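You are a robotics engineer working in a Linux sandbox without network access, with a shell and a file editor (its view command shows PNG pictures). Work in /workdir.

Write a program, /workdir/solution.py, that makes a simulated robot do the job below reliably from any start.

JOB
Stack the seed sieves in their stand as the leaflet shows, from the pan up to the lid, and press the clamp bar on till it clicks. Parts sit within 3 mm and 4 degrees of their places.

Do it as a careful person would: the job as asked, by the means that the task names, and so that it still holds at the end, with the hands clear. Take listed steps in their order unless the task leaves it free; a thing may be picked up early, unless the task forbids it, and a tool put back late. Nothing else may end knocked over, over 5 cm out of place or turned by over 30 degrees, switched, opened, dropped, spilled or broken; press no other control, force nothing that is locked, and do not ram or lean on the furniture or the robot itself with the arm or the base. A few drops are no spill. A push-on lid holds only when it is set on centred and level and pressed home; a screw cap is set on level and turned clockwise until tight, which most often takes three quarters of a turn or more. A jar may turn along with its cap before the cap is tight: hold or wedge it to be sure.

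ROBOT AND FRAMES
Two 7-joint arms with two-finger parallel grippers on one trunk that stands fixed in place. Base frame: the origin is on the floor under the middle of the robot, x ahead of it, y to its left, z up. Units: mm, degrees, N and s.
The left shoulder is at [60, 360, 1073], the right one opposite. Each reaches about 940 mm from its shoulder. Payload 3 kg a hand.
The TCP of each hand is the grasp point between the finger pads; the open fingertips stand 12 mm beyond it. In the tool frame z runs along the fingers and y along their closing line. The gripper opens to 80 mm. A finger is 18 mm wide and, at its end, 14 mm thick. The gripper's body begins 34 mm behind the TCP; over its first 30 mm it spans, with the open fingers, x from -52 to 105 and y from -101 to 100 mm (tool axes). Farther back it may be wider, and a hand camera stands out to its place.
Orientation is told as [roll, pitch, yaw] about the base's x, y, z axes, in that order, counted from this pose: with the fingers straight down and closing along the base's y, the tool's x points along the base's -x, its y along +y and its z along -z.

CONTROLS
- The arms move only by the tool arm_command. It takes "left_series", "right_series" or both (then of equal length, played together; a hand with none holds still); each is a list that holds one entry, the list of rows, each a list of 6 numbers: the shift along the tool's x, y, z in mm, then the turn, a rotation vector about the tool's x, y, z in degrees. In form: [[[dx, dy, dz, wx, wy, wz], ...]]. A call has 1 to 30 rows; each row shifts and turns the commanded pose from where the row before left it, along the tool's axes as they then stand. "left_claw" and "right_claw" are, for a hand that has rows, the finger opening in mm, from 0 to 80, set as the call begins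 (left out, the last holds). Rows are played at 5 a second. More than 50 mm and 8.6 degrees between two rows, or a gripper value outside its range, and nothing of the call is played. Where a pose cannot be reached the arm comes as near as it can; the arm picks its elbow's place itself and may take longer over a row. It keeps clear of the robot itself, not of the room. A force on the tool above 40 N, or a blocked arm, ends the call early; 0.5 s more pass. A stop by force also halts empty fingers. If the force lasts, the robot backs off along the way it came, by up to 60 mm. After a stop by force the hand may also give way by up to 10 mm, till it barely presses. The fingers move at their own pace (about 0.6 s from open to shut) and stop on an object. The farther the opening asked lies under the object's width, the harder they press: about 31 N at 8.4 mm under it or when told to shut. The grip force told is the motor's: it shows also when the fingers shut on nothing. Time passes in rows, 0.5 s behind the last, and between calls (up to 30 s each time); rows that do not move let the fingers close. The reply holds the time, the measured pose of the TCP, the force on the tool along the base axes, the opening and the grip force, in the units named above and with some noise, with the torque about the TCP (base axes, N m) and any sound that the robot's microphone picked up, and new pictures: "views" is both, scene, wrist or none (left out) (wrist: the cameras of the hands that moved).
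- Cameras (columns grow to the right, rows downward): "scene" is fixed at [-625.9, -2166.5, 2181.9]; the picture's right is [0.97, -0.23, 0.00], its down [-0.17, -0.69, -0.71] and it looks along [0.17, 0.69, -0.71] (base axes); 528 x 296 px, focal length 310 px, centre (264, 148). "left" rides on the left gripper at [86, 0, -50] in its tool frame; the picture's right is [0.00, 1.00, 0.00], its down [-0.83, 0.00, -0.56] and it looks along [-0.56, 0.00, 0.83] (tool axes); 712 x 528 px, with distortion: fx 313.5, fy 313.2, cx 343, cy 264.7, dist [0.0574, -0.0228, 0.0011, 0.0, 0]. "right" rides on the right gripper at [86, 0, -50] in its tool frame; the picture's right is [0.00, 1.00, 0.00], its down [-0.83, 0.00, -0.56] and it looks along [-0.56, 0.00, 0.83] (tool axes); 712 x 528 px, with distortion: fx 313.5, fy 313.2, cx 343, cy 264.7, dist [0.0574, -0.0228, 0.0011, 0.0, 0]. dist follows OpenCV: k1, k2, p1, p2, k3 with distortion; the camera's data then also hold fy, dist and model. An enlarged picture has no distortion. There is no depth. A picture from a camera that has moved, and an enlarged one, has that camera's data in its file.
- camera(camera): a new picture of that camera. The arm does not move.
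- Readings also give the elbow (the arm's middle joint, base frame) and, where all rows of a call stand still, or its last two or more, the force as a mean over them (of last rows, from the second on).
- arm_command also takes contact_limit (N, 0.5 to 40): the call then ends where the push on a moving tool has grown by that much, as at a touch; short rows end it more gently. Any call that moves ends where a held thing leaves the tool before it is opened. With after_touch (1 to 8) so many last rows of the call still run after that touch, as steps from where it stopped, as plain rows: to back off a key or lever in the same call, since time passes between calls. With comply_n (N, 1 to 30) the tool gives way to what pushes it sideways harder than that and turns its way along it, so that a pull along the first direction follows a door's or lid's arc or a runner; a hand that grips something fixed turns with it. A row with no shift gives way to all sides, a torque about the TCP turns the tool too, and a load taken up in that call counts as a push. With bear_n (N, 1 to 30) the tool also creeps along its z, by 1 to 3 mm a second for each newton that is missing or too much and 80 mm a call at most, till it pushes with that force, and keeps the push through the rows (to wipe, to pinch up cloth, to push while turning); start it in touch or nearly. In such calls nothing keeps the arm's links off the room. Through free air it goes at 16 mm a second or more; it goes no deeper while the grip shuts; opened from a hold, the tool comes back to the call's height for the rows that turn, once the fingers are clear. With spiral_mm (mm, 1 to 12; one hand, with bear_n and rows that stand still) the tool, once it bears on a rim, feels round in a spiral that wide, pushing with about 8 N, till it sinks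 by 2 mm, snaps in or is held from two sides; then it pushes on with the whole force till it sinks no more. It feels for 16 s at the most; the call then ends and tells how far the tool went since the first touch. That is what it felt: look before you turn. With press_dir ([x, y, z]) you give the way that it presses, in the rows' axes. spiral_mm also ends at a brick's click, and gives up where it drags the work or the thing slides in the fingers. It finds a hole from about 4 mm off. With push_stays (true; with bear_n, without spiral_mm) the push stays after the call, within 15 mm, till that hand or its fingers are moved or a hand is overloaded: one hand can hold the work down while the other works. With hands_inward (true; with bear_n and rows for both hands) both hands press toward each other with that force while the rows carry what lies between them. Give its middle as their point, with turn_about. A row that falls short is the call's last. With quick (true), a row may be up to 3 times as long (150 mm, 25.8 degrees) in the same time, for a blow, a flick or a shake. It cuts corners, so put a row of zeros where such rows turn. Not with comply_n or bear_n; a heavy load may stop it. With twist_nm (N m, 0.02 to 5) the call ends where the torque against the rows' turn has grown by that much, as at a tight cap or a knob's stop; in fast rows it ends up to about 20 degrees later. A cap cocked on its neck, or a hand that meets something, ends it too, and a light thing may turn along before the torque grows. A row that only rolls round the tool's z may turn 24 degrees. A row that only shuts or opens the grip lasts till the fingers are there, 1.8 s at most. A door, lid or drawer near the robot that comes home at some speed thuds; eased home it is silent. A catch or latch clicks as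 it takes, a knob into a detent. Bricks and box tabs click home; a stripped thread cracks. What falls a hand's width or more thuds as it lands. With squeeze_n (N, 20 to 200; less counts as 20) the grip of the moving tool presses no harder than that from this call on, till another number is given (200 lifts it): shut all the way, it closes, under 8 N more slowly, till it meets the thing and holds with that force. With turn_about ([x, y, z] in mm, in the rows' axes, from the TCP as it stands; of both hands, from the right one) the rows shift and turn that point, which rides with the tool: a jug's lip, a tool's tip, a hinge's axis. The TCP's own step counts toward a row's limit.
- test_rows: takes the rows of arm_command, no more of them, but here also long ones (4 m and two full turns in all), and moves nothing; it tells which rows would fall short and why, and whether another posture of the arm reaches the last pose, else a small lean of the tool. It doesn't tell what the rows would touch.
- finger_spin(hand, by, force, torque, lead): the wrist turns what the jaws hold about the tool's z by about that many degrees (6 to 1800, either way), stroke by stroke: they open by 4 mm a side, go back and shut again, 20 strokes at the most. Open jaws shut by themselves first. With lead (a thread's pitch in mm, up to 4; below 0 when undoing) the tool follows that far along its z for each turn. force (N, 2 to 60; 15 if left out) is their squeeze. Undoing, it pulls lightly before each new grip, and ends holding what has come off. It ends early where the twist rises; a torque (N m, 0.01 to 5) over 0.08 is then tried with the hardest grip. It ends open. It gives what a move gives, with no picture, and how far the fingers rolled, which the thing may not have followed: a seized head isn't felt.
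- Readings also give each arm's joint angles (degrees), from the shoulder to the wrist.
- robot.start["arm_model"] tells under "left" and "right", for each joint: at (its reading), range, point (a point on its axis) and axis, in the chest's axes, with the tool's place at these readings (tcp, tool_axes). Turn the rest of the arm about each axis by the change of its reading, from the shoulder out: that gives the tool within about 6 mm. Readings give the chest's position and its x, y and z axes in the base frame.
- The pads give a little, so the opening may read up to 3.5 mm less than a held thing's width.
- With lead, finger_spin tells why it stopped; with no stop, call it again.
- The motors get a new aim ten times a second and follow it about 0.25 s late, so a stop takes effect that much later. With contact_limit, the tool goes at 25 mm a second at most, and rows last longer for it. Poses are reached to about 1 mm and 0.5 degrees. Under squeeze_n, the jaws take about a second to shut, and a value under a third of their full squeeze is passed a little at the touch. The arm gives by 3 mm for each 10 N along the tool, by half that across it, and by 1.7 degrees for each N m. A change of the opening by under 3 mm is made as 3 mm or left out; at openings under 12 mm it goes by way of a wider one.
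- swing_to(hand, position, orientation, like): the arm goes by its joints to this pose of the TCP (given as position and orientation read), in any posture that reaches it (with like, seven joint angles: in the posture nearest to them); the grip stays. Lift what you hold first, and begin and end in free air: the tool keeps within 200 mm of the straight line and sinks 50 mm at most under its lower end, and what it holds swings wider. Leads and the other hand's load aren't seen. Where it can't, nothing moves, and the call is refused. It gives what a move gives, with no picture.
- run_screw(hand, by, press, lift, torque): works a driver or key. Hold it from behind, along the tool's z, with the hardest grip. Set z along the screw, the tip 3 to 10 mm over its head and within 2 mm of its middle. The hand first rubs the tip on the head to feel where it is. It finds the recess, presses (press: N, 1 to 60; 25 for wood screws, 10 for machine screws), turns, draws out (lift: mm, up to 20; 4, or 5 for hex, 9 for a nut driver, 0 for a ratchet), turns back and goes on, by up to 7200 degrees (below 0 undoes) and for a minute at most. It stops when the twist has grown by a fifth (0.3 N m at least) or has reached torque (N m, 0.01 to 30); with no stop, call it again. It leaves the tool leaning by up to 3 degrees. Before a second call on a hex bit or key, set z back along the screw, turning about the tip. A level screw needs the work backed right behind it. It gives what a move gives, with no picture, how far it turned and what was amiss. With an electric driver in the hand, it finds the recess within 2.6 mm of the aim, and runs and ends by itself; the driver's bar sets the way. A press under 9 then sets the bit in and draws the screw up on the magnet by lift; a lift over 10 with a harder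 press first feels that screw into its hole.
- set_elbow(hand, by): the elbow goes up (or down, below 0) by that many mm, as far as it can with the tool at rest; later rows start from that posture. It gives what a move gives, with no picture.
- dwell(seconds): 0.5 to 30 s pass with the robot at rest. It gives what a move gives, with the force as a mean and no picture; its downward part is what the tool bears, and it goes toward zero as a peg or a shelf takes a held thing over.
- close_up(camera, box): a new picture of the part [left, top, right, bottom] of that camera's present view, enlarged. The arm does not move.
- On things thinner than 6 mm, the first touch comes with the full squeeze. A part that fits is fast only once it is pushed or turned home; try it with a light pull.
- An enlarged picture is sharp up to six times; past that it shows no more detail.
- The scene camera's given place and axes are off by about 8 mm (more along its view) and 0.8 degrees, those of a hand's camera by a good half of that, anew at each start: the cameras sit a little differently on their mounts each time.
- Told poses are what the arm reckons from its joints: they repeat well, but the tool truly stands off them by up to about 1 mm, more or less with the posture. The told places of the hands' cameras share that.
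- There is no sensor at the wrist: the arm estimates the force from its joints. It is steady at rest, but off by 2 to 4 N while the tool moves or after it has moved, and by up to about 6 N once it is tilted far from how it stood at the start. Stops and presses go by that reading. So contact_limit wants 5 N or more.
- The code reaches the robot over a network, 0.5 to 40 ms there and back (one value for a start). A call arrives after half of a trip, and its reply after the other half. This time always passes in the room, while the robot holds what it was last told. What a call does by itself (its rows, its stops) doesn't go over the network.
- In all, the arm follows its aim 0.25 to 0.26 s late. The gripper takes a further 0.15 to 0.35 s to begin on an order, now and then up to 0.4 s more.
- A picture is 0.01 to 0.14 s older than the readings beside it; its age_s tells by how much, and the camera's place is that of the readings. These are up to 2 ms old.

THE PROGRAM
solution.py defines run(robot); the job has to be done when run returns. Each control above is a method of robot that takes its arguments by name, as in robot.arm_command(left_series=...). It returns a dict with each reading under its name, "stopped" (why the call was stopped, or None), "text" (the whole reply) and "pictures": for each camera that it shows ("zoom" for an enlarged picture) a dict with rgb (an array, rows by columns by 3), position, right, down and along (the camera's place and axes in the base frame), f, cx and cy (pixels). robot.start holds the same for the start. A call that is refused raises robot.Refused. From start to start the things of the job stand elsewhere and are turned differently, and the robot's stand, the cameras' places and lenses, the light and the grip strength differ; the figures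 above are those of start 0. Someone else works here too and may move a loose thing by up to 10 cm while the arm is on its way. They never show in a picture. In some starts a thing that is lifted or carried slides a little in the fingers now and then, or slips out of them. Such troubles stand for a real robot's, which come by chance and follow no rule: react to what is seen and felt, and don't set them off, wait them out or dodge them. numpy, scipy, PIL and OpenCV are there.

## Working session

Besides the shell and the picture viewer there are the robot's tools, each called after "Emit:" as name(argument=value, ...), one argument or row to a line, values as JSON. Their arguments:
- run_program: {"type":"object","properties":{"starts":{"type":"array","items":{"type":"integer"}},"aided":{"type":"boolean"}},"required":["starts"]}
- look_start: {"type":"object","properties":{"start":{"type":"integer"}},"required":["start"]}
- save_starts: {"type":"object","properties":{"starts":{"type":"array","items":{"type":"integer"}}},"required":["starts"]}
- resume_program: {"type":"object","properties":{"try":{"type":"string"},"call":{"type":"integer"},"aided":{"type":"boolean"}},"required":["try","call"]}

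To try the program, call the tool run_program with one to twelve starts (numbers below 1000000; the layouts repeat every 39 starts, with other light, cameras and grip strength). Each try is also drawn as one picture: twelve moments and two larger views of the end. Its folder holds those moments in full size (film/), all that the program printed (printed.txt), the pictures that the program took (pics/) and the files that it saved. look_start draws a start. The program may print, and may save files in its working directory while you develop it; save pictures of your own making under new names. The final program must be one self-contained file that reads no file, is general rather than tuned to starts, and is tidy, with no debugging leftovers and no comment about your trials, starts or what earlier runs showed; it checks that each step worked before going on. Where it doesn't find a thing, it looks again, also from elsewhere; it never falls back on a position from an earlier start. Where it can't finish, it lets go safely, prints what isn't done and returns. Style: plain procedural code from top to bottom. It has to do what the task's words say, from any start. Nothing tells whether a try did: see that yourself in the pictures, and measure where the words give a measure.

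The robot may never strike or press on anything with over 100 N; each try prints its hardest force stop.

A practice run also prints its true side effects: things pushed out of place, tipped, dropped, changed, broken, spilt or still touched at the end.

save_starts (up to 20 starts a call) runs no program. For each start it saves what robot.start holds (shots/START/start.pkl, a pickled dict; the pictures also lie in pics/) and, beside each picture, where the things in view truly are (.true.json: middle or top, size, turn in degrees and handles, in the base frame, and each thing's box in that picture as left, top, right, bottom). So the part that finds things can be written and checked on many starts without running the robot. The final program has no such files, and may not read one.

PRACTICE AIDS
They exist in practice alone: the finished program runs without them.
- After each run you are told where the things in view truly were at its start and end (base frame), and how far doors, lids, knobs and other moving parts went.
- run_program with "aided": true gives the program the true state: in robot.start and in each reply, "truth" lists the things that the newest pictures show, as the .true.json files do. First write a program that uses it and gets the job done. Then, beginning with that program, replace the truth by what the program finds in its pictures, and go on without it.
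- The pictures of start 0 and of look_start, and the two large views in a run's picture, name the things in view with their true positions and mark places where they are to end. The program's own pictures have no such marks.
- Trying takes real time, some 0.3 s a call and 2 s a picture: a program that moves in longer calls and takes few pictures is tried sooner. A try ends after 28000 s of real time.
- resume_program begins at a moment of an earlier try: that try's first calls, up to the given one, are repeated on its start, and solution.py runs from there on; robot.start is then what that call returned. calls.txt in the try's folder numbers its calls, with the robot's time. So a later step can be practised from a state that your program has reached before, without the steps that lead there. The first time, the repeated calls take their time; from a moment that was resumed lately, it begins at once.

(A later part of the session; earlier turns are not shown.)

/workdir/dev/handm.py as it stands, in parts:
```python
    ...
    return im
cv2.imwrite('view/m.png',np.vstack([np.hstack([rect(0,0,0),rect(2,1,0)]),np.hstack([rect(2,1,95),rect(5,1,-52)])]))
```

```bash
cd /workdir; head -56 runs/006_start0/printed.txt | cut -c1-600
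```

```text
go left [ 450  400 1150] err [-0.5  0.1  0.1] 0.28 None F [-0.1, 2.3, -1.4] w 80.0 t 2.2 q [-0.6, -30.5, -4.4, 137.0, -2.2, 73.3, -3.9]
go right [ 600 -300 1000] err [-1.   0.1  0.2] 0.22 None F [1.0, -0.1, 2.1] w 80.0 t 3.5 q [4.6, 3.8, 1.8, 124.9, -0.5, 51.3, -23.4]
dwell 4.5 [598.9, -299.9, 1000.2] [-0.4, 0.0, 30.1] [1.6, -1.0, 2.2]
dwell 5.5 [598.9, -299.9, 1000.2] [-0.4, 0.0, 30.1] [1.5, -0.9, 2.1]
zero 6.2 [598.9, -299.9, 1000.2] [-0.4, 0.0, 30.1] [1.6, -1.1, 2.1]
zero 7.0 [598.9, -299.9, 1000.2] [-0.4, 0.0, 30.1] [1.6, -1.0, 2.3]
zero 7.7 [598.9, -299.9, 1000.2] [-0.4, 0.0, 30.1] [1.5, -0.8, 2.0]
x0.2 8.4 [598.9, -299.9, 1000.2] [-0.4, 0.0, 30.1] [1.6, -0.8, 2.0]
x0.2 9.1 [598.9, -299.9, 1000.2] [-0.4, 0.0, 30.1] [1.7, -0.8, 1.9]
x0.2 9.8 [598.9, -299.9, 1000.2] [-0.4, 0.0, 30.1] [1.7, -0.7, 2.0]
x0.5 10.5 [598.9, -299.9, 1000.2] [-0.4, 0.0, 30.1] [1.7, -0.8, 2.2]
x0.5 11.2 [598.0, -300.9, 1000.3] [-0.4, 0.0, 30.1] [1.6, -0.7, 1.0]
x-0.2 12.0 [598.0, -300.9, 1000.4] [-0.3, 0.0, 30.1] [1.6, -0.8, 1.0]
x-0.2 12.7 [599.1, -300.1, 1000.0] [-0.3, 0.0, 30.1] [1.0, -1.3, 1.0]
x-0.5 13.4 [598.8, -300.5, 1000.2] [-0.4, 0.0, 30.1] [0.6, -1.5, 0.8]
x-0.5 14.1 [600.1, -299.7, 1000.5] [-0.4, 0.0, 30.1] [0.8, -1.2, 1.0]
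x-0.2 14.8 [600.0, -299.8, 1000.4] [-0.4, 0.0, 30.1] [0.8, -1.1, 1.0]
wy0.2 15.6 [600.2, -299.8, 1000.6] [0.0, 0.3, 30.1] [0.7, -0.9, 1.5]
wy0.2 16.3 [600.1, -299.8, 1000.4] [0.0, 0.3, 30.1] [0.6, -0.9, 1.4]
wy0.2 17.0 [600.1, -299.8, 1000.4] [0.0, 0.3, 30.1] [0.7, -1.0, 1.3]
wy-0.2 17.7 [600.1, -299.8, 1000.4] [0.0, 0.3, 30.1] [0.6, -1.1, 1.3]
wy-0.2 18.4 [600.1, -299.8, 1000.4] [0.0, 0.3, 30.1] [0.6, -1.0, 1.7]
wy-0.2 19.1 [600.1, -299.8, 1000.4] [0.0, 0.3, 30.1] [0.8, -1.0, 1.5]
wz0.3 19.8 [599.9, -299.8, 1000.2] [-0.3, 0.0, 29.5] [0.5, -0.2, 0.7]
wz0.3 20.6 [600.0, -299.8, 1000.5] [-0.3, 0.0, 29.6] [0.4, -0.7, 0.8]
wz0.3 21.3 [600.0, -299.8, 1000.5] [-0.3, 0.0, 29.1] [0.0, -0.1, 0.1]
wz-0.3 22.0 [600.0, -299.8, 1000.5] [-0.3, 0.0, 29.1] [-0.2, -0.1, 0.2]
wz-0.3 22.7 [600.0, -299.8, 1000.5] [-0.3, 0.0, 29.6] [0.0, 0.1, 0.2]
wz-0.3 23.4 [600.0, -299.8, 1000.4] [-0.3, 0.0, 30.1] [-0.7, -0.3, -0.1]
z40 24.3 [599.7, -299.6, 920.6] [-0.3, 0.0, 30.1] [0.4, -0.8, 1.1]
z-40 25.2 [599.6, -299.7, 1000.7] [-0.1, 0.1, 30.1] [1.5, -0.4, 0.8]
z40 26.2 [599.8, -299.7, 921.5] [-0.1, 0.1, 30.0] [0.3, 0.5, 0.0]
z-40 27.1 [599.7, -299.8, 1000.7] [-0.1, 0.1, 30.1] [0.9, 0.5, 0.6]
clock: 27.1
left_position: [449.8, 399.7, 1150.4]
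left_orientation: [0.0, 0.0, 0.0]
left_ft_force: [0.4, 0.4, -0.5]
left_ft_torque: [-0.22, -0.06, 0.01]
left_gripper_width: 80.0
left_grasp_force: 0.0
left_joint angles: [-0.6, -30.4, -4.3, 136.8, -2.3, 73.5, -3.7]
left_elbow: [-29.2, 365.1, 1387.1]
right_position: [599.7, -299.8, 1000.7]
right_orientation: [-0.1, 0.1, 30.1]
right_ft_force: [0.9, 0.5, 0.6]
right_ft_torque: [-0.06, 0.06, 0.0]
right_gripper_width: 80.0
right_grasp_force: 0.0
right_joint angles: [4.3, 3.8, 2.1, 124.8, -0.3, 51.4, -23.4]
right_elbow: [163.0, -349.1, 1383.1]
right joints allow a turn about the tool's z of: [140.0, -180.0]
chest position: [0.4, 0.0, 1073.1]
chest axes: [[1.0, 0.0, -0.0003], [0.0, 1.0, 0.0001], [0.0003, -0.0001, 1.0]] ['stopped', 'text', 'clock', 'left_position', 'left_orientation', 'left_ft_force', 'left_ft_torque', 'left_gripper_width', 'left_grasp_force', 'left_joint angles', 'left_elbow', 'right_position', 'right_orientation', 'right_ft_force', 'right_ft_torque', 'right_gripper_width', 'right_grasp_force', 'right_joint angles', 'right_elbow', "right joints allow a turn about the tool's z of", 'chest position', 'chest axes', 'pictures']
go right [ 600 -300 1100] err [ 0.   0.  -0.2] 0.22 None F [2.2, -0.3, 0.2] w 80.0 t 29.2 q [3.8, -2.1, 2.4, 116.8, 0.2, 65.1, -83.8]
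go right [ 600 -300 1100] err [-0.2  0.  -0.6] 0.33 None F [2.1, 0.2, 0.6] w 80.0 t 31.9 q [5.0, -1.9, 1.2, 116.6, 0.4, 65.4, -163.8]
0 790 every row is in reach ['stopped', 'text', 'every row is in reach', 'pictures']
```

```bash
cd /workdir; cat > dev/base.py <<'E'
import numpy as np, cv2, pickle
from scipy.spatial.transform import Rotation as Rot
R0=np.diag([-1.,1,-1])
CAM_P=np.array([86.2,0,-50]); 
CAM_R=np.array([[0,1,0],[-.827,0,-.562],[-.562,0,.827]])
S={'aim':{},'log':[]}
def ori(rpy): return Rot.from_euler('xyz',rpy,degrees=True).as_matrix()@R0
def pose(h): return np.array(S['r'][h+'_position'],float), ori(S['r'][h+'_orientation'])
def rows_to(p0,Ra,p1,Rb,step=40,turn=8):
    rv=Rot.from_matrix(Ra.T@Rb).as_rotvec(degrees=True)
    n=max(1,int(np.ceil(max(np.linalg.norm(p1-p0)/step,np.linalg.norm(rv)/turn))))
    rows=[];R=Ra
    for i in range(n):
        rows.append([*(R.T@(p1-p0)/n),*(rv/n)]); R=R@Rot.from_rotvec(rv/n,degrees=True).as_matrix()
    return [[float(v) for v in r] for r in rows]
def extra(r): return ' '.join(l for l in r['text'].split('\n') if not l.startswith(('left_','right_','chest','clock','right joints','left joints')))
def go(robot,h,p,R,step=40,claw=None,**k):
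    p=np.array(p,float)
    rows=rows_to(*S['aim'].get(h,pose(h)),p,R,step)
    if claw is not None: k[h+'_claw']=claw
    for i in range(0,len(rows),30):
        S['r']=r=robot.arm_command(**{h+'_series':[rows[i:i+30]]},**k)
    q,Q=pose(h)
    S['aim'][h]=(p,R)
    if r['stopped'] or 'bear_n' in k: S['aim'][h]=(q,R)
    print('go',np.round(p,1),'err',np.round(q-p,1),round(np.degrees(Rot.from_matrix(Q.T@R).magnitude()),2),r['stopped'],'F',r[h+'_ft_force'],'w',r[h+'_gripper_width'],r[h+'_grasp_force'],'t',r['clock'],extra(r))
    return r
def claw(robot,h,w,n=4,**k):
    S['r']=r=robot.arm_command(**{h+'_series':[[[0]*6]*n],h+'_claw':w},**k)
    print('claw',w,r[h+'_position'],r['stopped'],'F',r[h+'_ft_force'],'w',r[h+'_gripper_width'],r[h+'_grasp_force'],'t',r['clock'],extra(r))
def box_of(pic,P,rad):
    d=np.array(P)-pic['position']; z=d@pic['along']
    u=pic['cx']+pic['f']*(d@pic['right'])/z; v=pic['cy']+pic['f']*(d@pic['down'])/z; r=rad*pic['f']/z
    return [int(max(0,u-r*1.35)),int(max(0,v-r)),int(min(712,u+r*1.35)),int(min(528,v+r))]
def look_from(C,T,yaw):
    C=np.array(C,float);T=np.array(T,float)
    a=(T-C)/np.linalg.norm(T-C); r=np.array([-np.sin(np.radians(yaw)),np.cos(np.radians(yaw)),0]); r-=a*(r@a); r/=np.linalg.norm(r)
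    R=np.array([r,np.cross(a,r),a]).T@CAM_R
    R=Rot.from_matrix(R).as_matrix()
    return C-R@CAM_P,R
def snap(robot,h,tag,box=None):
    r=robot.camera(camera=h) if box is None else robot.close_up(camera=h,box=box)
    pc=r['pictures'][h if box is None else 'zoom']
    S['log'].append(dict(tag=tag,hand=h,pose=pose(h),pic=pc,truth=r.get('truth'))); pickle.dump(S['log'],open('log.pkl','wb'))
    if r.get('truth'): S['T']={**S.get('T',{}),**{t['name']:t for t in r['truth']}}
    return pc
E
cat dev/base.py > solution.py; cat >> solution.py <<'E'
def run(robot):
    S['r']=robot.start
    S['T']={t['name']:t for t in robot.start['truth']}
    h='right'
    go(robot,'left',[450,450,1150],ori([0,0,0]))
    go(robot,h,pose(h)[0]*[1,1,0]+[0,0,1150],ori([0,0,0]))
    go(robot,h,*look_from([500,0,1200],[500,0,0],0)); snap(robot,h,'survey')
    st=np.array(S['T']['sieve stand']['centre']); sy=S['T']['sieve stand']['yaw']
    Y=33; R=ori([0,0,Y])
    def pick(name,R,z=762):
        c=np.array(S['T'][name]['centre'])
        go(robot,h,[*c[:2],980],R,claw=80); go(robot,h,[*c[:2],830],R); snap(robot,h,'above '+name)
        go(robot,h,[*c[:2],z],R,step=20); claw(robot,h,0); snap(robot,h,'grip '+name)
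        go(robot,h,[*c[:2],980],R)
    pick('seed pan',ori([0,0,10]))
    go(robot,h,[*st[:2],980],R); snap(robot,h,'pan high')
    go(robot,h,[*st[:2],800],R,contact_limit=8); snap(robot,h,'pan low')
    go(robot,h,[*st[:2],765],R,step=3,contact_limit=6); snap(robot,h,'pan down')
    claw(robot,h,72); snap(robot,h,'pan open'); print(S['T']['seed pan'])
    go(robot,h,[*st[:2],980],R,contact_limit=8); snap(robot,h,'pan done')
    pick('blue sieve',ori([0,0,30]))
    go(robot,h,[*st[:2],980],R)
    go(robot,h,[*st[:2],815],R,contact_limit=8); snap(robot,h,'blue low')
    for ax in (0,1):
      for d in (0,1,-1,2,-2,3,-3):
        o=st[:2]+d*R[:2,ax]
        print('--- offset',ax,d)
        go(robot,h,[*o,808],R)
        go(robot,h,[*o,785],R,step=2,contact_limit=6)
        go(robot,h,[*o,808],R)
    go(robot,h,[*st[:2],808],R)
    go(robot,h,[*st[:2],785],R,step=2,contact_limit=6); snap(robot,h,'blue down')
    claw(robot,h,72); snap(robot,h,'blue open'); print(S['T']['blue sieve'])
    go(robot,h,[*st[:2],980],R,contact_limit=8); snap(robot,h,'blue done')
E
```

```text
(no output)
```

Emit:
run_program(
  starts=[1],
  aided=true,
)

```text
start 1: the program ran to its end; ended at 115 s after 80 calls; force stops 0; side effects: none; picture: runs/007_start1/film.png
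truly, at the start (base frame, mm): sieve stand middle [525.0, -7.0, 832.0], turned -180.0 degrees; seed pan middle [496.0, 125.0, 753.0], turned -140.0 degrees; blue sieve middle [675.0, 87.0, 753.0], turned 180.0 degrees; green sieve middle [593.0, 145.0, 753.0], turned -107.0 degrees; yellow sieve middle [859.0, 17.0, 753.0], turned 10.0 degrees; orange sieve middle [756.0, -93.0, 753.0], turned -114.0 degrees; red sieve middle [773.0, 128.0, 753.0], turned 122.0 degrees; sieve lid middle [693.0, 5.0, 753.0], turned -160.0 degrees; leaflet middle [596.0, -312.0, 873.0], turned 172.0 degrees
truly, at the end (base frame, mm): sieve stand middle [525.0, -7.0, 832.0], turned -180.0 degrees; seed pan middle [525.0, -8.0, 767.0], turned -110.0 degrees; blue sieve middle [525.0, -8.0, 788.0], turned -178.0 degrees; green sieve middle [593.0, 145.0, 753.0], turned -107.0 degrees; yellow sieve middle [859.0, 17.0, 753.0], turned 10.0 degrees; orange sieve middle [756.0, -93.0, 753.0], turned -114.0 degrees; red sieve middle [773.0, 128.0, 753.0], turned 122.0 degrees; sieve lid middle [693.0, 5.0, 753.0], turned -160.0 degrees; clamp bar middle [388.0, 13.0, 746.0], turned -100.0 degrees; leaflet middle [596.0, -312.0, 873.0], turned 172.0 degrees
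 0.37 stopped in row 8 (right hand): the force on the tool changed by as much as was asked; the commanded pose now lies on the row's line, as far along as the tool got F [-1.0, -0.1, 0.9] w 57.3 35.8 t 95.7 stopped in row 8 (right hand): the force on the tool changed by as much as was asked; the commanded pose now lies on the row's line, as far along as the tool got
go [526.1  -8.7 808. ] err [-0.3 -0.3 -0.5] 0.44 None F [-1.1, 1.2, -0.3] w 57.3 35.2 t 96.4 
--- offset 1 3
go [523.4  -4.5 808. ] err [ 0.1  0.1 -0.4] 0.37 None F [-1.1, -0.4, 0.2] w 57.3 35.6 t 97.2 
go [523.4  -4.5 785. ] err [ 0.   0.8 17.6] 0.37 stopped in row 6 (right hand): the force on the tool changed by as much as was asked; the commanded pose now lies on the row's line, as far along as the tool got F [-0.6, -0.4, 1.5] w 57.3 35.4 t 98.9 stopped in row 6 (right hand): the force on the tool changed by as much as was asked; the commanded pose now lies on the row's line, as far along as the tool got
go [523.4  -4.5 808. ] err [-0.1 -0.5 -0.3] 0.44 None F [-0.7, 0.2, 0.7] w 57.3 35.9 t 99.6 
--- offset 1 -3
go [526.6  -9.5 808. ] err [-0.7 -0.5 -0.6] 0.44 None F [-0.7, 0.2, 1.0] w 57.3 35.8 t 100.3 
go [526.6  -9.5 785. ] err [-0.1  0.4 11.7] 0.37 stopped in row 8 (right hand): the force on the tool changed by as much as was asked; the commanded pose now lies on the row's line, as far along as the tool got F [-0.4, -0.8, 1.8] w 57.3 35.7 t 102.5 stopped in row 8 (right hand): the force on the tool changed by as much as was asked; the commanded pose now lies on the row's line, as far along as the tool got
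go [526.6  -9.5 808. ] err [-0.4 -0.6 -0.4] 0.37 None F [0.4, -1.6, -0.3] w 57.3 35.5 t 103.2 
go [525.  -7. 808.] err [-0.1 -0.8 -0.4] 0.37 None F [0.1, -1.4, -0.6] w 57.3 35.8 t 103.9 
go [525.  -7. 785.] err [ 0.3 -1.  11.8] 0.37 stopped in row 8 (right hand): the force on the tool changed by as much as was asked; the commanded pose now lies on the row's line, as far along as the tool got F [-0.4, -1.8, 0.2] w 57.3 36.0 t 106.1 stopped in row 8 (right hand): the force on the tool changed by as much as was asked; the commanded pose now lies on the row's line, as far along as the tool got
claw 72 [525.3, -8.0, 796.8] None F [-0.6, -1.9, 0.0] w 72.2 0.0 t 107.6 
{'name': 'blue sieve', 'centre': [525.0, -8.0, 788.0], 'size': [59.0, 59.0, 27.0], 'yaw': -178.0, 'tilt': 0, 'foot_top_z': [775.0, 802.0]}
go [525.  -7. 980.] err [-0.5 -0.2 -0.8] 0.37 None F [-1.7, 0.0, 0.9] w 72.2 0.1 t 115.5
```

```bash
cd /workdir; sed 's/stopped in row[^F]*F/STOP F/; s/stopped in row.*//' runs/007_start1/printed.txt | awk '/offset/{printf "%s ",$0; n=0; o=1; next} {n++; if(!o|| n==2) print}' | cut -c1-200; cat > dev/logm.py <<'E'
import pickle,sys,cv2,numpy as np
L=pickle.load(open(sys.argv[1],'rb')); cols=int(sys.argv[2]); sc=float(sys.argv[3]); sel=sys.argv[4:]
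ims=[]
for i,l in enumerate(L):
    if sel and str(i) not in sel: continue
    im=np.zeros((528,712,3),np.uint8); a=l['pic']['rgb'][:528,:712,::-1]; im[:a.shape[0],:a.shape[1]]=a
    im=cv2.resize(im,None,fx=sc,fy=sc,interpolation=cv2.INTER_AREA); cv2.putText(im,f"{i} {l['tag']}",(3,14),0,.5,(0,0,255),1); ims.append(im)
while len(ims)%cols: ims.append(np.zeros_like(ims[0]))
cv2.imwrite('view/m.png',np.vstack([np.hstack(ims[i:i+cols]) for i in range(0,len(ims),cols)]))
E
python3 dev/logm.py runs/007_start1/log.pkl 4 0.68
```

```text
go [ 450.  450. 1150.] err [-0.7  0.3  0.5] 0.14 None F [1.2, 0.5, -0.9] w 80.1 0.1 t 2.2 
go [ 666.5 -184.9 1150. ] err [-0.1  0.2  0.5] 0.0 None F [-1.1, -0.2, 0.3] w 80.1 0.1 t 3.1 
go [ 543.2    0.  1110.2] err [-0.4  0.1  0.4] 0.29 None F [-1.7, -0.3, 0.4] w 80.1 0.0 t 4.8 
go [496. 125. 980.] err [0.5 0.3 0.5] 0.17 None F [-0.2, -1.5, 0.5] w 80.1 0.0 t 6.4 
go [496. 125. 830.] err [0.1 0.5 0.2] 0.14 None F [-0.7, -1.3, 1.2] w 80.1 0.0 t 7.7 
go [496. 125. 762.] err [1.2 0.1 0. ] 0.24 None F [0.5, 0.3, 0.3] w 80.1 0.0 t 9.1 
claw 0 [497.1, 125.0, 762.0] None F [0.6, 0.3, 0.1] w 57.3 36.0 t 11.5 
go [496. 125. 980.] err [ 0.  -0.2  0.2] 0.24 None F [-0.6, 0.9, 0.5] w 57.3 36.1 t 13.2 
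go [525.  -7. 980.] err [ 0.4 -0.3  0. ] 0.33 None F [0.2, 0.5, 0.7] w 57.3 36.2 t 14.6 
go [525.  -7. 800.] err [ 0.1 -0.1  0.1] 0.33 None F [-1.0, -0.8, 0.3] w 57.3 36.2 t 22.4 
go [525.  -7. 765.] err [ 0.7  0.4 10.7] 0.33 STOP F [-0.5, -0.1, 1.0] w 57.3 36.0 t 25.0 
claw 72 [525.7, -6.5, 775.7] None F [-0.6, -0.1, 1.1] w 72.2 0.0 t 26.7 
{'name': 'seed pan', 'centre': [524.0, -7.0, 767.0], 'size': [59.0, 59.0, 27.0], 'yaw': -117.0, 'tilt': 0, 'foot_top_z': [754.0, 781.0]}
go [525.  -7. 980.] err [-0.1 -0.1 -0.3] 0.33 None F [-0.2, -0.3, -0.2] w 72.2 0.1 t 35.4 
go [675.  87. 980.] err [-0.5 -0.1  0.4] 0.17 None F [-1.3, 0.5, 0.5] w 80.1 0.1 t 37.0 
go [675.  87. 830.] err [ 0.5 -0.1  0.8] 0.24 None F [-1.5, 0.7, 1.0] w 80.1 0.1 t 38.3 
go [675.  87. 762.] err [0.3 0.1 0.5] 0.3 None F [-1.2, -0.4, 0.9] w 80.1 0.0 t 39.6 
claw 0 [675.4, 87.0, 761.8] None F [-0.9, -0.2, 0.8] w 57.3 35.6 t 41.1 
go [675.  87. 980.] err [-0.7 -0.7 -0.1] 0.24 None F [0.9, -1.1, -0.1] w 57.3 36.0 t 42.9 
go [525.  -7. 980.] err [-0.2 -0.1 -1.1] 0.32 None F [-0.3, -0.4, 0.5] w 57.3 36.0 t 45.1 
go [525.  -7. 815.] err [ 0.4  0.5 -1.1] 0.32 None F [-0.9, -0.6, 0.5] w 57.3 36.3 t 52.4 
--- offset 0 0 go [525.  -7. 785.] err [ 0.5 -0.5 11.9] 0.32 STOP F [0.8, -0.7, 1.3] w 57.3 35.6 t 56.1 
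--- offset 0 1 go [524.2  -7.5 785. ] err [ 0.1  0.4 11.9] 0.32 STOP F [-0.5, -0.5, 1.3] w 57.3 35.8 t 59.8 
--- offset 0 -1 go [525.8  -6.5 785. ] err [-0.5 -0.  11.8] 0.32 STOP F [-0.6, 0.0, 0.4] w 57.3 35.4 t 63.5 
--- offset 0 2 go [523.3  -8.1 785. ] err [ 0.7  0.3 12. ] 0.32 STOP F [-0.8, -0.1, 1.7] w 57.3 36.1 t 67.0 
--- offset 0 -2 go [526.7  -5.9 785. ] err [-0.3 -0.8 11.9] 0.32 STOP F [-1.2, -0.1, 0.7] w 57.3 36.0 t 70.7 
--- offset 0 3 go [522.5  -8.6 785. ] err [ 0.8  1.3 11.6] 0.37 STOP F [-0.3, -0.7, 1.8] w 57.3 36.0 t 74.4 
--- offset 0 -3 go [527.5  -5.4 785. ] err [-0.7 -0.8 11.8] 0.3 STOP F [0.4, -1.2, 0.5] w 57.3 36.4 t 78.1 
--- offset 1 0 go [525.  -7. 785.] err [-0.1 -0.3 11.8] 0.3 STOP F [-1.4, -0.1, 1.3] w 57.3 35.4 t 81.6 
--- offset 1 1 go [524.5  -6.2 785. ] err [ 0.   0.3 12. ] 0.3 STOP F [-0.2, 0.1, -0.3] w 57.3 36.3 t 85.3 
--- offset 1 -1 go [525.5  -7.8 785. ] err [-0.5 -0.4 11.6] 0.37 STOP F [-2.0, -0.4, 0.8] w 57.3 36.1 t 88.8 
--- offset 1 2 go [523.9  -5.3 785. ] err [ 0.4 -0.3 11.7] 0.37 STOP F [-1.5, -0.6, 0.8] w 57.3 36.3 t 92.2 
--- offset 1 -2 go [526.1  -8.7 785. ] err [ 0.   0.2 12. ] 0.37 STOP F [-1.0, -0.1, 0.9] w 57.3 35.8 t 95.7 
--- offset 1 3 go [523.4  -4.5 785. ] err [ 0.   0.8 17.6] 0.37 STOP F [-0.6, -0.4, 1.5] w 57.3 35.4 t 98.9 
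--- offset 1 -3 go [526.6  -9.5 785. ] err [-0.1  0.4 11.7] 0.37 STOP F [-0.4, -0.8, 1.8] w 57.3 35.7 t 102.5 
```

View /workdir/view/m.png

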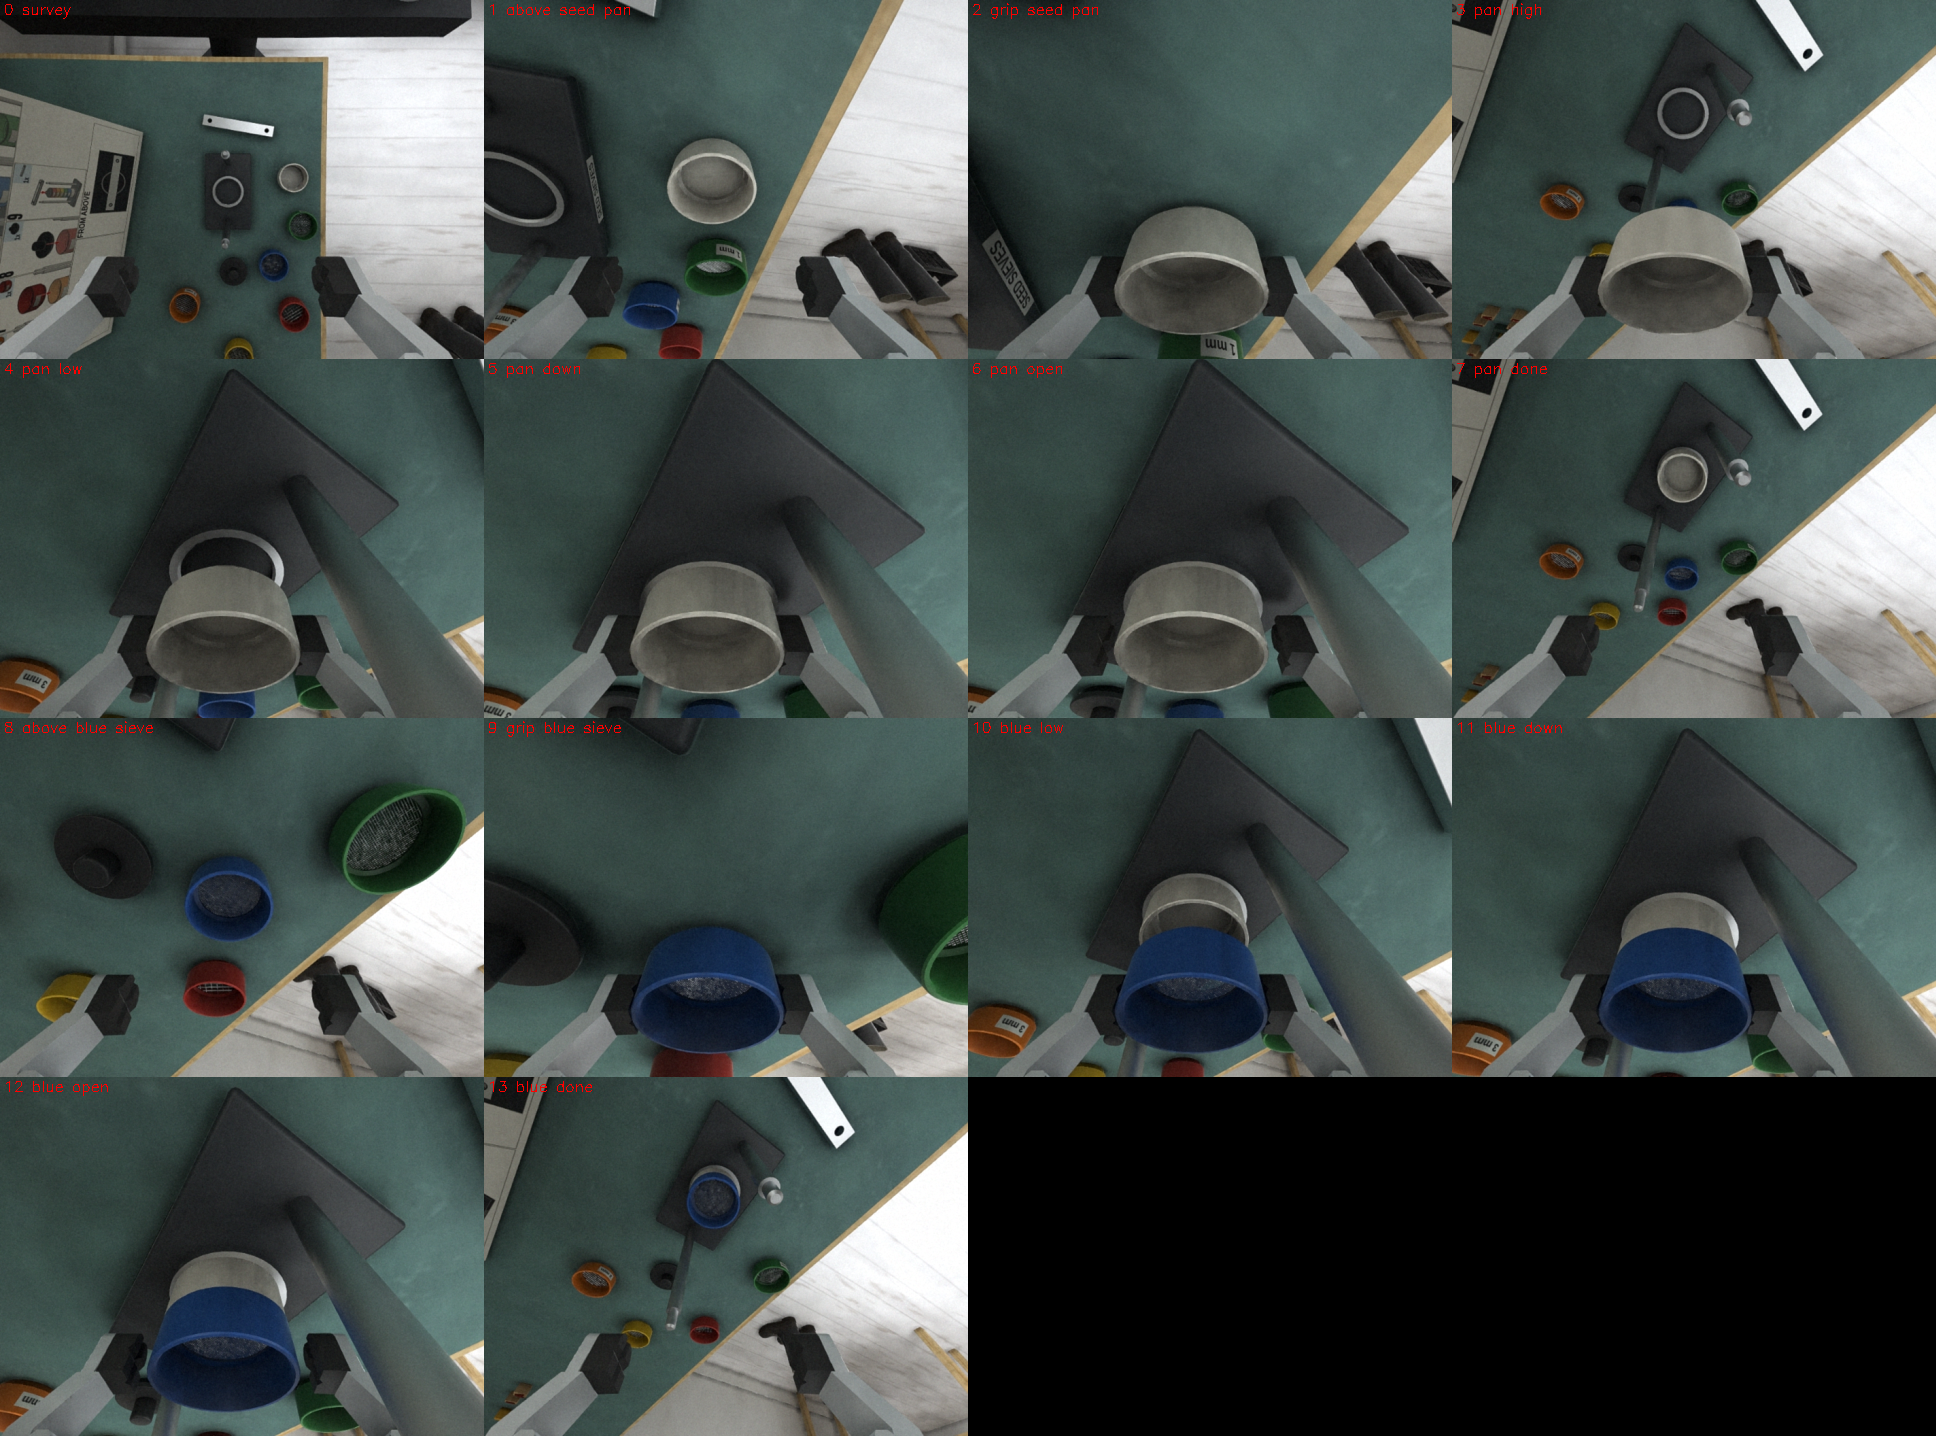

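```bash
cd /workdir; grep -A10 '^15 ' dev/layouts.txt; sed -i "s/def extra(r): return ' '.join(l for l in r\['text'\].split('\\\\n') if not l.startswith((/def extra(r): return ' '.join(l for l in r['text'].split('\\\\n') if not l.startswith(('stopped in',/; s/,r\['stopped'\],'F'/,(r['stopped'] or '')[:70],'F'/" dev/base.py; cat dev/base.py > solution.py; cat >> solution.py <<'E'
def run(robot):
    S['r']=robot.start
    S['T']={t['name']:t for t in robot.start['truth']}
    h='right'
    go(robot,'left',[320,420,1150],ori([0,0,0]))
    go(robot,h,pose(h)[0]*[1,1,0]+[0,0,1150],ori([0,0,0]))
    go(robot,h,*look_from([450,0,1200],[450,0,0],0)); snap(robot,h,'survey')
    st=np.array(S['T']['sieve stand']['centre']); sy=S['T']['sieve stand']['yaw']+180
    for yaw in (90,-60):
        go(robot,h,[*(st[:2]-ori([0,0,yaw])[:2,0]*-60),1000],ori([0,0,yaw])); pc=snap(robot,h,'side'); snap(robot,h,'side',box_of(pc,[*st[:2],750],75))
    R=ori([0,0,sy+33])
    def pick(name,R,z=762,w=80):
        c=np.array(S['T'][name]['centre'])
        go(robot,h,[*c[:2],985],R,claw=w); go(robot,h,[*c[:2],830],R); pc=snap(robot,h,'above '+name); snap(robot,h,'above '+name,box_of(pc,c,40 if name!='clamp bar' else 80))
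        go(robot,h,[*c[:2],z],R,step=20,contact_limit=8); claw(robot,h,0); snap(robot,h,'grip '+name)
        go(robot,h,[*c[:2],985],R)
    pick('sieve lid',ori([0,0,0]),765,50)
    go(robot,h,[*st[:2],985],R)
    go(robot,h,[*st[:2],800],R); snap(robot,h,'lid low')
    go(robot,h,[*st[:2],765],R,step=3,contact_limit=6); snap(robot,h,'lid down')
    claw(robot,h,40); snap(robot,h,'lid open'); print(S['T']['sieve lid'])
    go(robot,h,[*st[:2],985],R)
    by=(S['T']['clamp bar']['yaw']+90)%180-90
    pick('clamp bar',ori([0,0,by]),754,50)
    R=ori([0,0,sy])
    go(robot,h,[*st[:2],985],R); snap(robot,h,'bar high')
    go(robot,h,[*st[:2],945],R); pc=snap(robot,h,'bar low');  snap(robot,h,'bar low',[240,60,460,224]); snap(robot,h,'bar low',[260,330,440,464])
    for ax in (0,1):
      for d in (0,1,-1,2,-2,3,-3):
        o=st[:2]+d*R[:2,ax]
        print('--- offset',ax,d)
        go(robot,h,[*o,942],R)
        go(robot,h,[*o,930],R,step=2,contact_limit=6)
        go(robot,h,[*o,942],R)
    go(robot,h,[*st[:2],942],R)
    go(robot,h,[*st[:2],910],R,step=2,contact_limit=6); snap(robot,h,'bar down'); print(S['T']['clamp bar'])
    for f in (10,15,20,28):
        S['r']=r=robot.arm_command(right_series=[[[0]*6]*8],bear_n=f); print(f,r['right_position'],r['right_ft_force'],r['stopped'],extra(r),[k for k in r if not k.startswith(('left','right'))]); snap(robot,h,'bar pressed'); print(S['T']['clamp bar'])
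    S['aim'].pop(h)
    claw(robot,h,50); snap(robot,h,'bar open'); print(S['T']['clamp bar'])
    go(robot,h,[*st[:2],1000],R); snap(robot,h,'bar done')
E
```

```text
15 L [460.9, 237.2, 995.7] R [545.0, -197.1, 1074.5] chest [-0.0, 0.0, 1073.0]
     sieve stand [476.0, -11.0, 832.0] [160.0, 96.0, 183.0] -175.0 0 [740.0, 923.0]
     seed pan [303.0, -49.0, 753.0] [59.0, 59.0, 27.0] 178.0 0 [740.0, 767.0]
     blue sieve [752.0, 80.0, 753.0] [59.0, 59.0, 27.0] -153.0 0 [740.0, 767.0]
     green sieve [330.0, 42.0, 753.0] [59.0, 59.0, 27.0] -85.0 0 [740.0, 767.0]
     yellow sieve [734.0, -70.0, 753.0] [59.0, 59.0, 27.0] 144.0 0 [740.0, 767.0]
     orange sieve [633.0, -86.0, 753.0] [59.0, 59.0, 27.0] 64.0 0 [740.0, 767.0]
     red sieve [442.0, 118.0, 753.0] [59.0, 59.0, 27.0] 151.0 0 [740.0, 767.0]
     sieve lid [624.0, 105.0, 753.0] [58.0, 58.0, 26.0] -82.0 0 [740.0, 766.0]
     clamp bar [339.0, -130.0, 746.0] [148.0, 22.0, 12.0] 18.0 0 [740.0, 752.0]
     leaflet [606.0, -325.0, 873.0] [420.0, 193.0, 265.0] 170.0 0 [740.0, 1005.0]
```

Emit:
run_program(
  starts=[15],
  aided=true,
)

```text
start 15: the program ran to its end; ended at 107 s after 97 calls; force stops 0; side effects: none; picture: runs/008_start15/film.png
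truly, at the start (base frame, mm): sieve stand middle [476.0, -11.0, 832.0], turned -175.0 degrees; seed pan middle [303.0, -49.0, 753.0], turned 178.0 degrees; blue sieve middle [752.0, 80.0, 753.0], turned -153.0 degrees; green sieve middle [330.0, 42.0, 753.0], turned -85.0 degrees; yellow sieve middle [734.0, -70.0, 753.0], turned 144.0 degrees; orange sieve middle [633.0, -86.0, 753.0], turned 64.0 degrees; red sieve middle [442.0, 118.0, 753.0], turned 151.0 degrees; sieve lid middle [624.0, 105.0, 753.0], turned -82.0 degrees; clamp bar middle [339.0, -130.0, 746.0], turned 18.0 degrees; leaflet middle [606.0, -325.0, 873.0], turned 170.0 degrees
truly, at the end (base frame, mm): sieve stand middle [476.0, -11.0, 832.0], turned -175.0 degrees; seed pan middle [303.0, -49.0, 753.0], turned 178.0 degrees; blue sieve middle [752.0, 80.0, 753.0], turned -153.0 degrees; green sieve middle [330.0, 42.0, 753.0], turned -85.0 degrees; yellow sieve middle [734.0, -70.0, 753.0], turned 144.0 degrees; orange sieve middle [633.0, -86.0, 753.0], turned 64.0 degrees; red sieve middle [442.0, 118.0, 753.0], turned 151.0 degrees; sieve lid middle [476.0, -11.0, 767.0], turned -44.0 degrees; clamp bar middle [476.0, -11.0, 913.0], turned 5.0 degrees; leaflet middle [606.0, -325.0, 873.0], turned 170.0 degrees
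w 21.4 30.9 t 84.6 
--- offset 1 3
go [475.7  -8.  942. ] err [-0.1  0.6 -0.1] 0.14  F [-1.3, -1.4, -0.7] w 21.4 30.9 t 85.3 
go [475.7  -8.  930. ] err [0.3 0.6 6.9] 0.1 stopped in row 6 (right hand): the force on the tool changed by as muc F [-1.5, -1.2, -0.3] w 21.4 31.2 t 87.0 
go [475.7  -8.  942. ] err [-0.2  0.4 -0.4] 0.17  F [-1.4, -1.0, -1.5] w 21.4 31.3 t 87.8 
--- offset 1 -3
go [476.3 -14.  942. ] err [0.  0.2 0.1] 0.14  F [-2.4, -0.6, -2.0] w 21.4 31.2 t 88.5 
go [476.3 -14.  930. ] err [0.1 0.3 7. ] 0.14 stopped in row 5 (right hand): the force on the tool changed by as muc F [-2.1, -1.0, 0.0] w 21.4 30.9 t 90.1 
go [476.3 -14.  942. ] err [-0.4 -0.7 -0.9] 0.14  F [-1.6, 0.2, -1.5] w 21.4 30.7 t 90.8 
go [476. -11. 942.] err [-0.6 -0.4  0.1] 0.22  F [-0.8, -0.5, -1.8] w 21.4 30.9 t 91.6 
go [476. -11. 910.] err [ 0.4 -0.6 18.1] 0.14 stopped in row 9 (right hand): the force on the tool changed by as muc F [1.4, 1.3, -1.6] w 21.4 30.9 t 93.9 
{'name': 'clamp bar', 'centre': [475.0, -12.0, 921.0], 'size': [148.0, 22.0, 12.0], 'yaw': 5.0, 'tilt': 0, 'foot_top_z': [914.0, 927.0]}
10 [476.6, -10.9, 921.8] [0.6, -0.1, 10.0] None  ['stopped', 'text', 'clock', 'chest position', 'chest axes', 'truth', 'pictures']
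{'name': 'clamp bar', 'centre': [475.0, -11.0, 914.0], 'size': [148.0, 22.0, 12.0], 'yaw': 5.0, 'tilt': 0, 'foot_top_z': [908.0, 920.0]}
15 [476.7, -10.5, 921.8] [-0.4, -1.2, 14.7] None  ['stopped', 'text', 'clock', 'chest position', 'chest axes', 'truth', 'pictures']
{'name': 'clamp bar', 'centre': [476.0, -11.0, 914.0], 'size': [148.0, 22.0, 12.0], 'yaw': 5.0, 'tilt': 0, 'foot_top_z': [908.0, 920.0]}
20 [477.0, -10.4, 921.7] [-1.0, -0.2, 19.0] None  ['stopped', 'text', 'clock', 'chest position', 'chest axes', 'truth', 'pictures']
{'name': 'clamp bar', 'centre': [476.0, -11.0, 914.0], 'size': [148.0, 22.0, 12.0], 'yaw': 5.0, 'tilt': 0, 'foot_top_z': [908.0, 920.0]}
28 [476.9, -11.1, 920.8] [-2.3, -5.5, 28.4] None heard: snap ['stopped', 'text', 'clock', 'chest position', 'chest axes', 'heard', 'truth', 'pictures']
{'name': 'clamp bar', 'centre': [476.0, -11.0, 913.0], 'size': [148.0, 22.0, 12.0], 'yaw': 5.0, 'tilt': 0, 'foot_top_z': [907.0, 919.0]}
claw 50 [477.0, -11.1, 920.9]  F [0.3, 0.7, 1.0] w 49.4 0.0 t 105.5 
{'name': 'clamp bar', 'centre': [476.0, -11.0, 913.0], 'size': [148.0, 22.0, 12.0], 'yaw': 5.0, 'tilt': 0, 'foot_top_z': [907.0, 919.0]}
go [ 476.  -11. 1000.] err [ -1.2  -0.4 -12.4] 0.46  F [-0.7, 0.8, -0.3] w 49.4 0.0 t 106.5
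```

```bash
cd /workdir; R=$(ls -d runs/* | tail -1); awk '/offset/{printf "%s ",$0; n=0; o=1; next} {n++; if(!o|| n==2 || n>3) print}' $R/printed.txt | cut -c1-260 | sed 's/stopped in row [0-9]* (right hand): the force on the tool changed[^F]*/STOP /' | head -38;  python3 dev/logm.py $R/log.pkl 4 0.68 2 4 5 6 7 9 11 12 13 14 15 16 17 18 23 24
```

```text
go [ 320.  420. 1150.] err [-0.9 -0.2 -0.2] 0.36  F [0.7, 0.2, -1.1] w 80.0 0.0 t 2.0 
go [ 545.2 -197.1 1150. ] err [-0.4  0.1  0.6] 0.1  F [0.4, 0.4, -0.3] w 80.0 0.1 t 2.9 
go [ 493.2    0.  1110.2] err [-0.8  0.   0.2] 0.43  F [-0.8, -0.1, -0.2] w 80.0 0.0 t 4.7 
go [ 476.  -71. 1000.] err [-0.7  0.1 -0.4] 0.25  F [2.1, -0.7, -0.5] w 80.0 0.0 t 7.7 
go [ 446.   41. 1000.] err [-0.5  0.7  0. ] 0.22  F [1.2, -0.6, -0.7] w 80.0 0.0 t 12.1 
go [624. 105. 985.] err [-1.1  1.4 -0.1] 0.62  F [0.4, 0.0, 1.5] w 49.9 0.0 t 14.4 
go [624. 105. 830.] err [-0.4  1.  -0.3] 0.35  F [-0.4, -1.5, 0.0] w 49.9 0.1 t 15.7 
go [624. 105. 765.] err [-0.5  0.8 -0.8] 0.35  F [1.2, -0.8, 0.3] w 49.9 0.1 t 19.0 
claw 0 [623.5, 105.8, 764.3]  F [1.4, -0.9, 0.4] w 18.7 30.6 t 20.9 
go [624. 105. 985.] err [-0.9  0.2 -0.8] 0.35  F [1.2, -2.0, -1.5] w 18.7 30.8 t 22.8 
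go [476. -11. 985.] err [-0.3  1.4  0.4] 0.24  F [1.5, 0.2, -0.2] w 18.7 30.7 t 25.1 
go [476. -11. 800.] err [ 0.1  0.1 -0.3] 0.22  F [1.0, 0.7, 1.2] w 18.7 30.8 t 27.4 
go [476. -11. 765.] err [-0.7  0.3 13.4] 0.14 STOP F [-0.4, -0.9, 0.4] w 18.7 30.7 t 29.9 
claw 40 [475.3, -10.7, 778.4]  F [-0.3, -0.1, -0.2] w 39.7 0.2 t 31.7 
{'name': 'sieve lid', 'centre': [476.0, -11.0, 767.0], 'size': [58.0, 58.0, 26.0], 'yaw': -44.0, 'tilt': 0, 'foot_top_z': [754.0, 780.0]}
go [476. -11. 985.] err [ 0.2 -0.3 -0.2] 0.14  F [0.7, -1.8, 1.5] w 39.7 0.1 t 33.5 
go [ 339. -130.  985.] err [ 0.2 -0.1 -0.7] 0.28  F [0.2, -0.5, 0.5] w 49.8 0.1 t 35.1 
go [ 339. -130.  830.] err [0.9 0.6 0. ] 0.14  F [-1.8, -0.2, 1.4] w 49.8 0.1 t 36.5 
go [ 339. -130.  754.] err [ 0.9  0.3 -0.2] 0.14  F [-0.4, -0.8, 0.4] w 49.8 0.3 t 40.2 
claw 0 [340.0, -129.7, 753.8]  F [-0.3, -1.0, 0.5] w 21.4 31.5 t 42.0 
go [ 339. -130.  985.] err [ 1.   0.2 -0.9] 0.1  F [-1.0, 0.2, -0.4] w 21.4 31.3 t 43.9 
go [476. -11. 985.] err [0.6 0.6 0. ] 0.41  F [1.1, -1.0, 0.8] w 21.4 30.9 t 45.4 
go [476. -11. 945.] err [ 0.3  0.6 -0.2] 0.22  F [-0.7, -0.2, 1.0] w 21.4 31.1 t 46.2 
--- offset 0 0 go [476. -11. 930.] err [ 0.5  0.4 -1.1] 0.24  F [0.8, 0.5, 0.3] w 21.4 31.1 t 49.0 
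--- offset 0 1 go [475.  -11.1 930. ] err [ 1.2 -0.   0.5] 0.14  F [3.9, -0.8, -0.3] w 21.4 31.2 t 52.2 
--- offset 0 -1 go [477.  -10.9 930. ] err [0.6 0.4 5.2] 0.24 STOP F [1.0, -1.9, -1.8] w 21.4 31.2 t 55.3 
--- offset 0 2 go [474.  -11.2 930. ] err [0.3 0.2 7. ] 0.22 STOP F [0.1, -0.2, 1.4] w 21.4 30.8 t 58.3 
--- offset 0 -2 go [478.  -10.8 930. ] err [-0.2  0.1 -0.1] 0.22  F [0.6, -0.2, 0.3] w 21.4 31.2 t 61.5 
--- offset 0 3 go [473.  -11.3 930. ] err [ 0.3 -0.   6.9] 0.2 STOP F [0.0, -0.6, 2.0] w 21.4 30.8 t 64.6 
--- offset 0 -3 go [479.  -10.7 930. ] err [-1.3 -0.2  5.5] 0.14 STOP F [-2.1, -0.4, 1.6] w 21.4 30.8 t 67.8 
--- offset 1 0 go [476. -11. 930.] err [1.1 0.  0.3] 0.24  F [-1.3, -0.9, 0.9] w 21.4 31.0 t 71.0 
--- offset 1 1 go [475.9 -10.  930. ] err [ 1.1 -0.4  0.4] 0.32  F [1.8, -1.9, 0.1] w 21.4 31.1 t 74.2 
--- offset 1 -1 go [476.1 -12.  930. ] err [1.  0.3 0.4] 0.24  F [-1.5, -0.5, -0.3] w 21.4 31.5 t 77.5 
--- offset 1 2 go [475.8  -9.  930. ] err [ 0.9 -0.4  6.1] 0.14 STOP F [0.5, -2.1, 0.2] w 21.4 30.7 t 80.6 
--- offset 1 -2 go [476.2 -13.  930. ] err [0.3 0.9 0.7] 0.32  F [-0.4, 1.7, 0.7] w 21.4 30.8 t 83.9 
--- offset 1 3 go [475.7  -8.  930. ] err [0.3 0.6 6.9] 0.1 STOP F [-1.5, -1.2, -0.3] w 21.4 31.2 t 87.0 
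--- offset 1 -3 go [476.3 -14.  930. ] err [0.1 0.3 7. ] 0.14 STOP F [-2.1, -1.0, 0.0] w 21.4 30.9 t 90.1 
go [476. -11. 942.] err [-0.6 -0.4  0.1] 0.22  F [-0.8, -0.5, -1.8] w 21.4 30.9 t 91.6 
```

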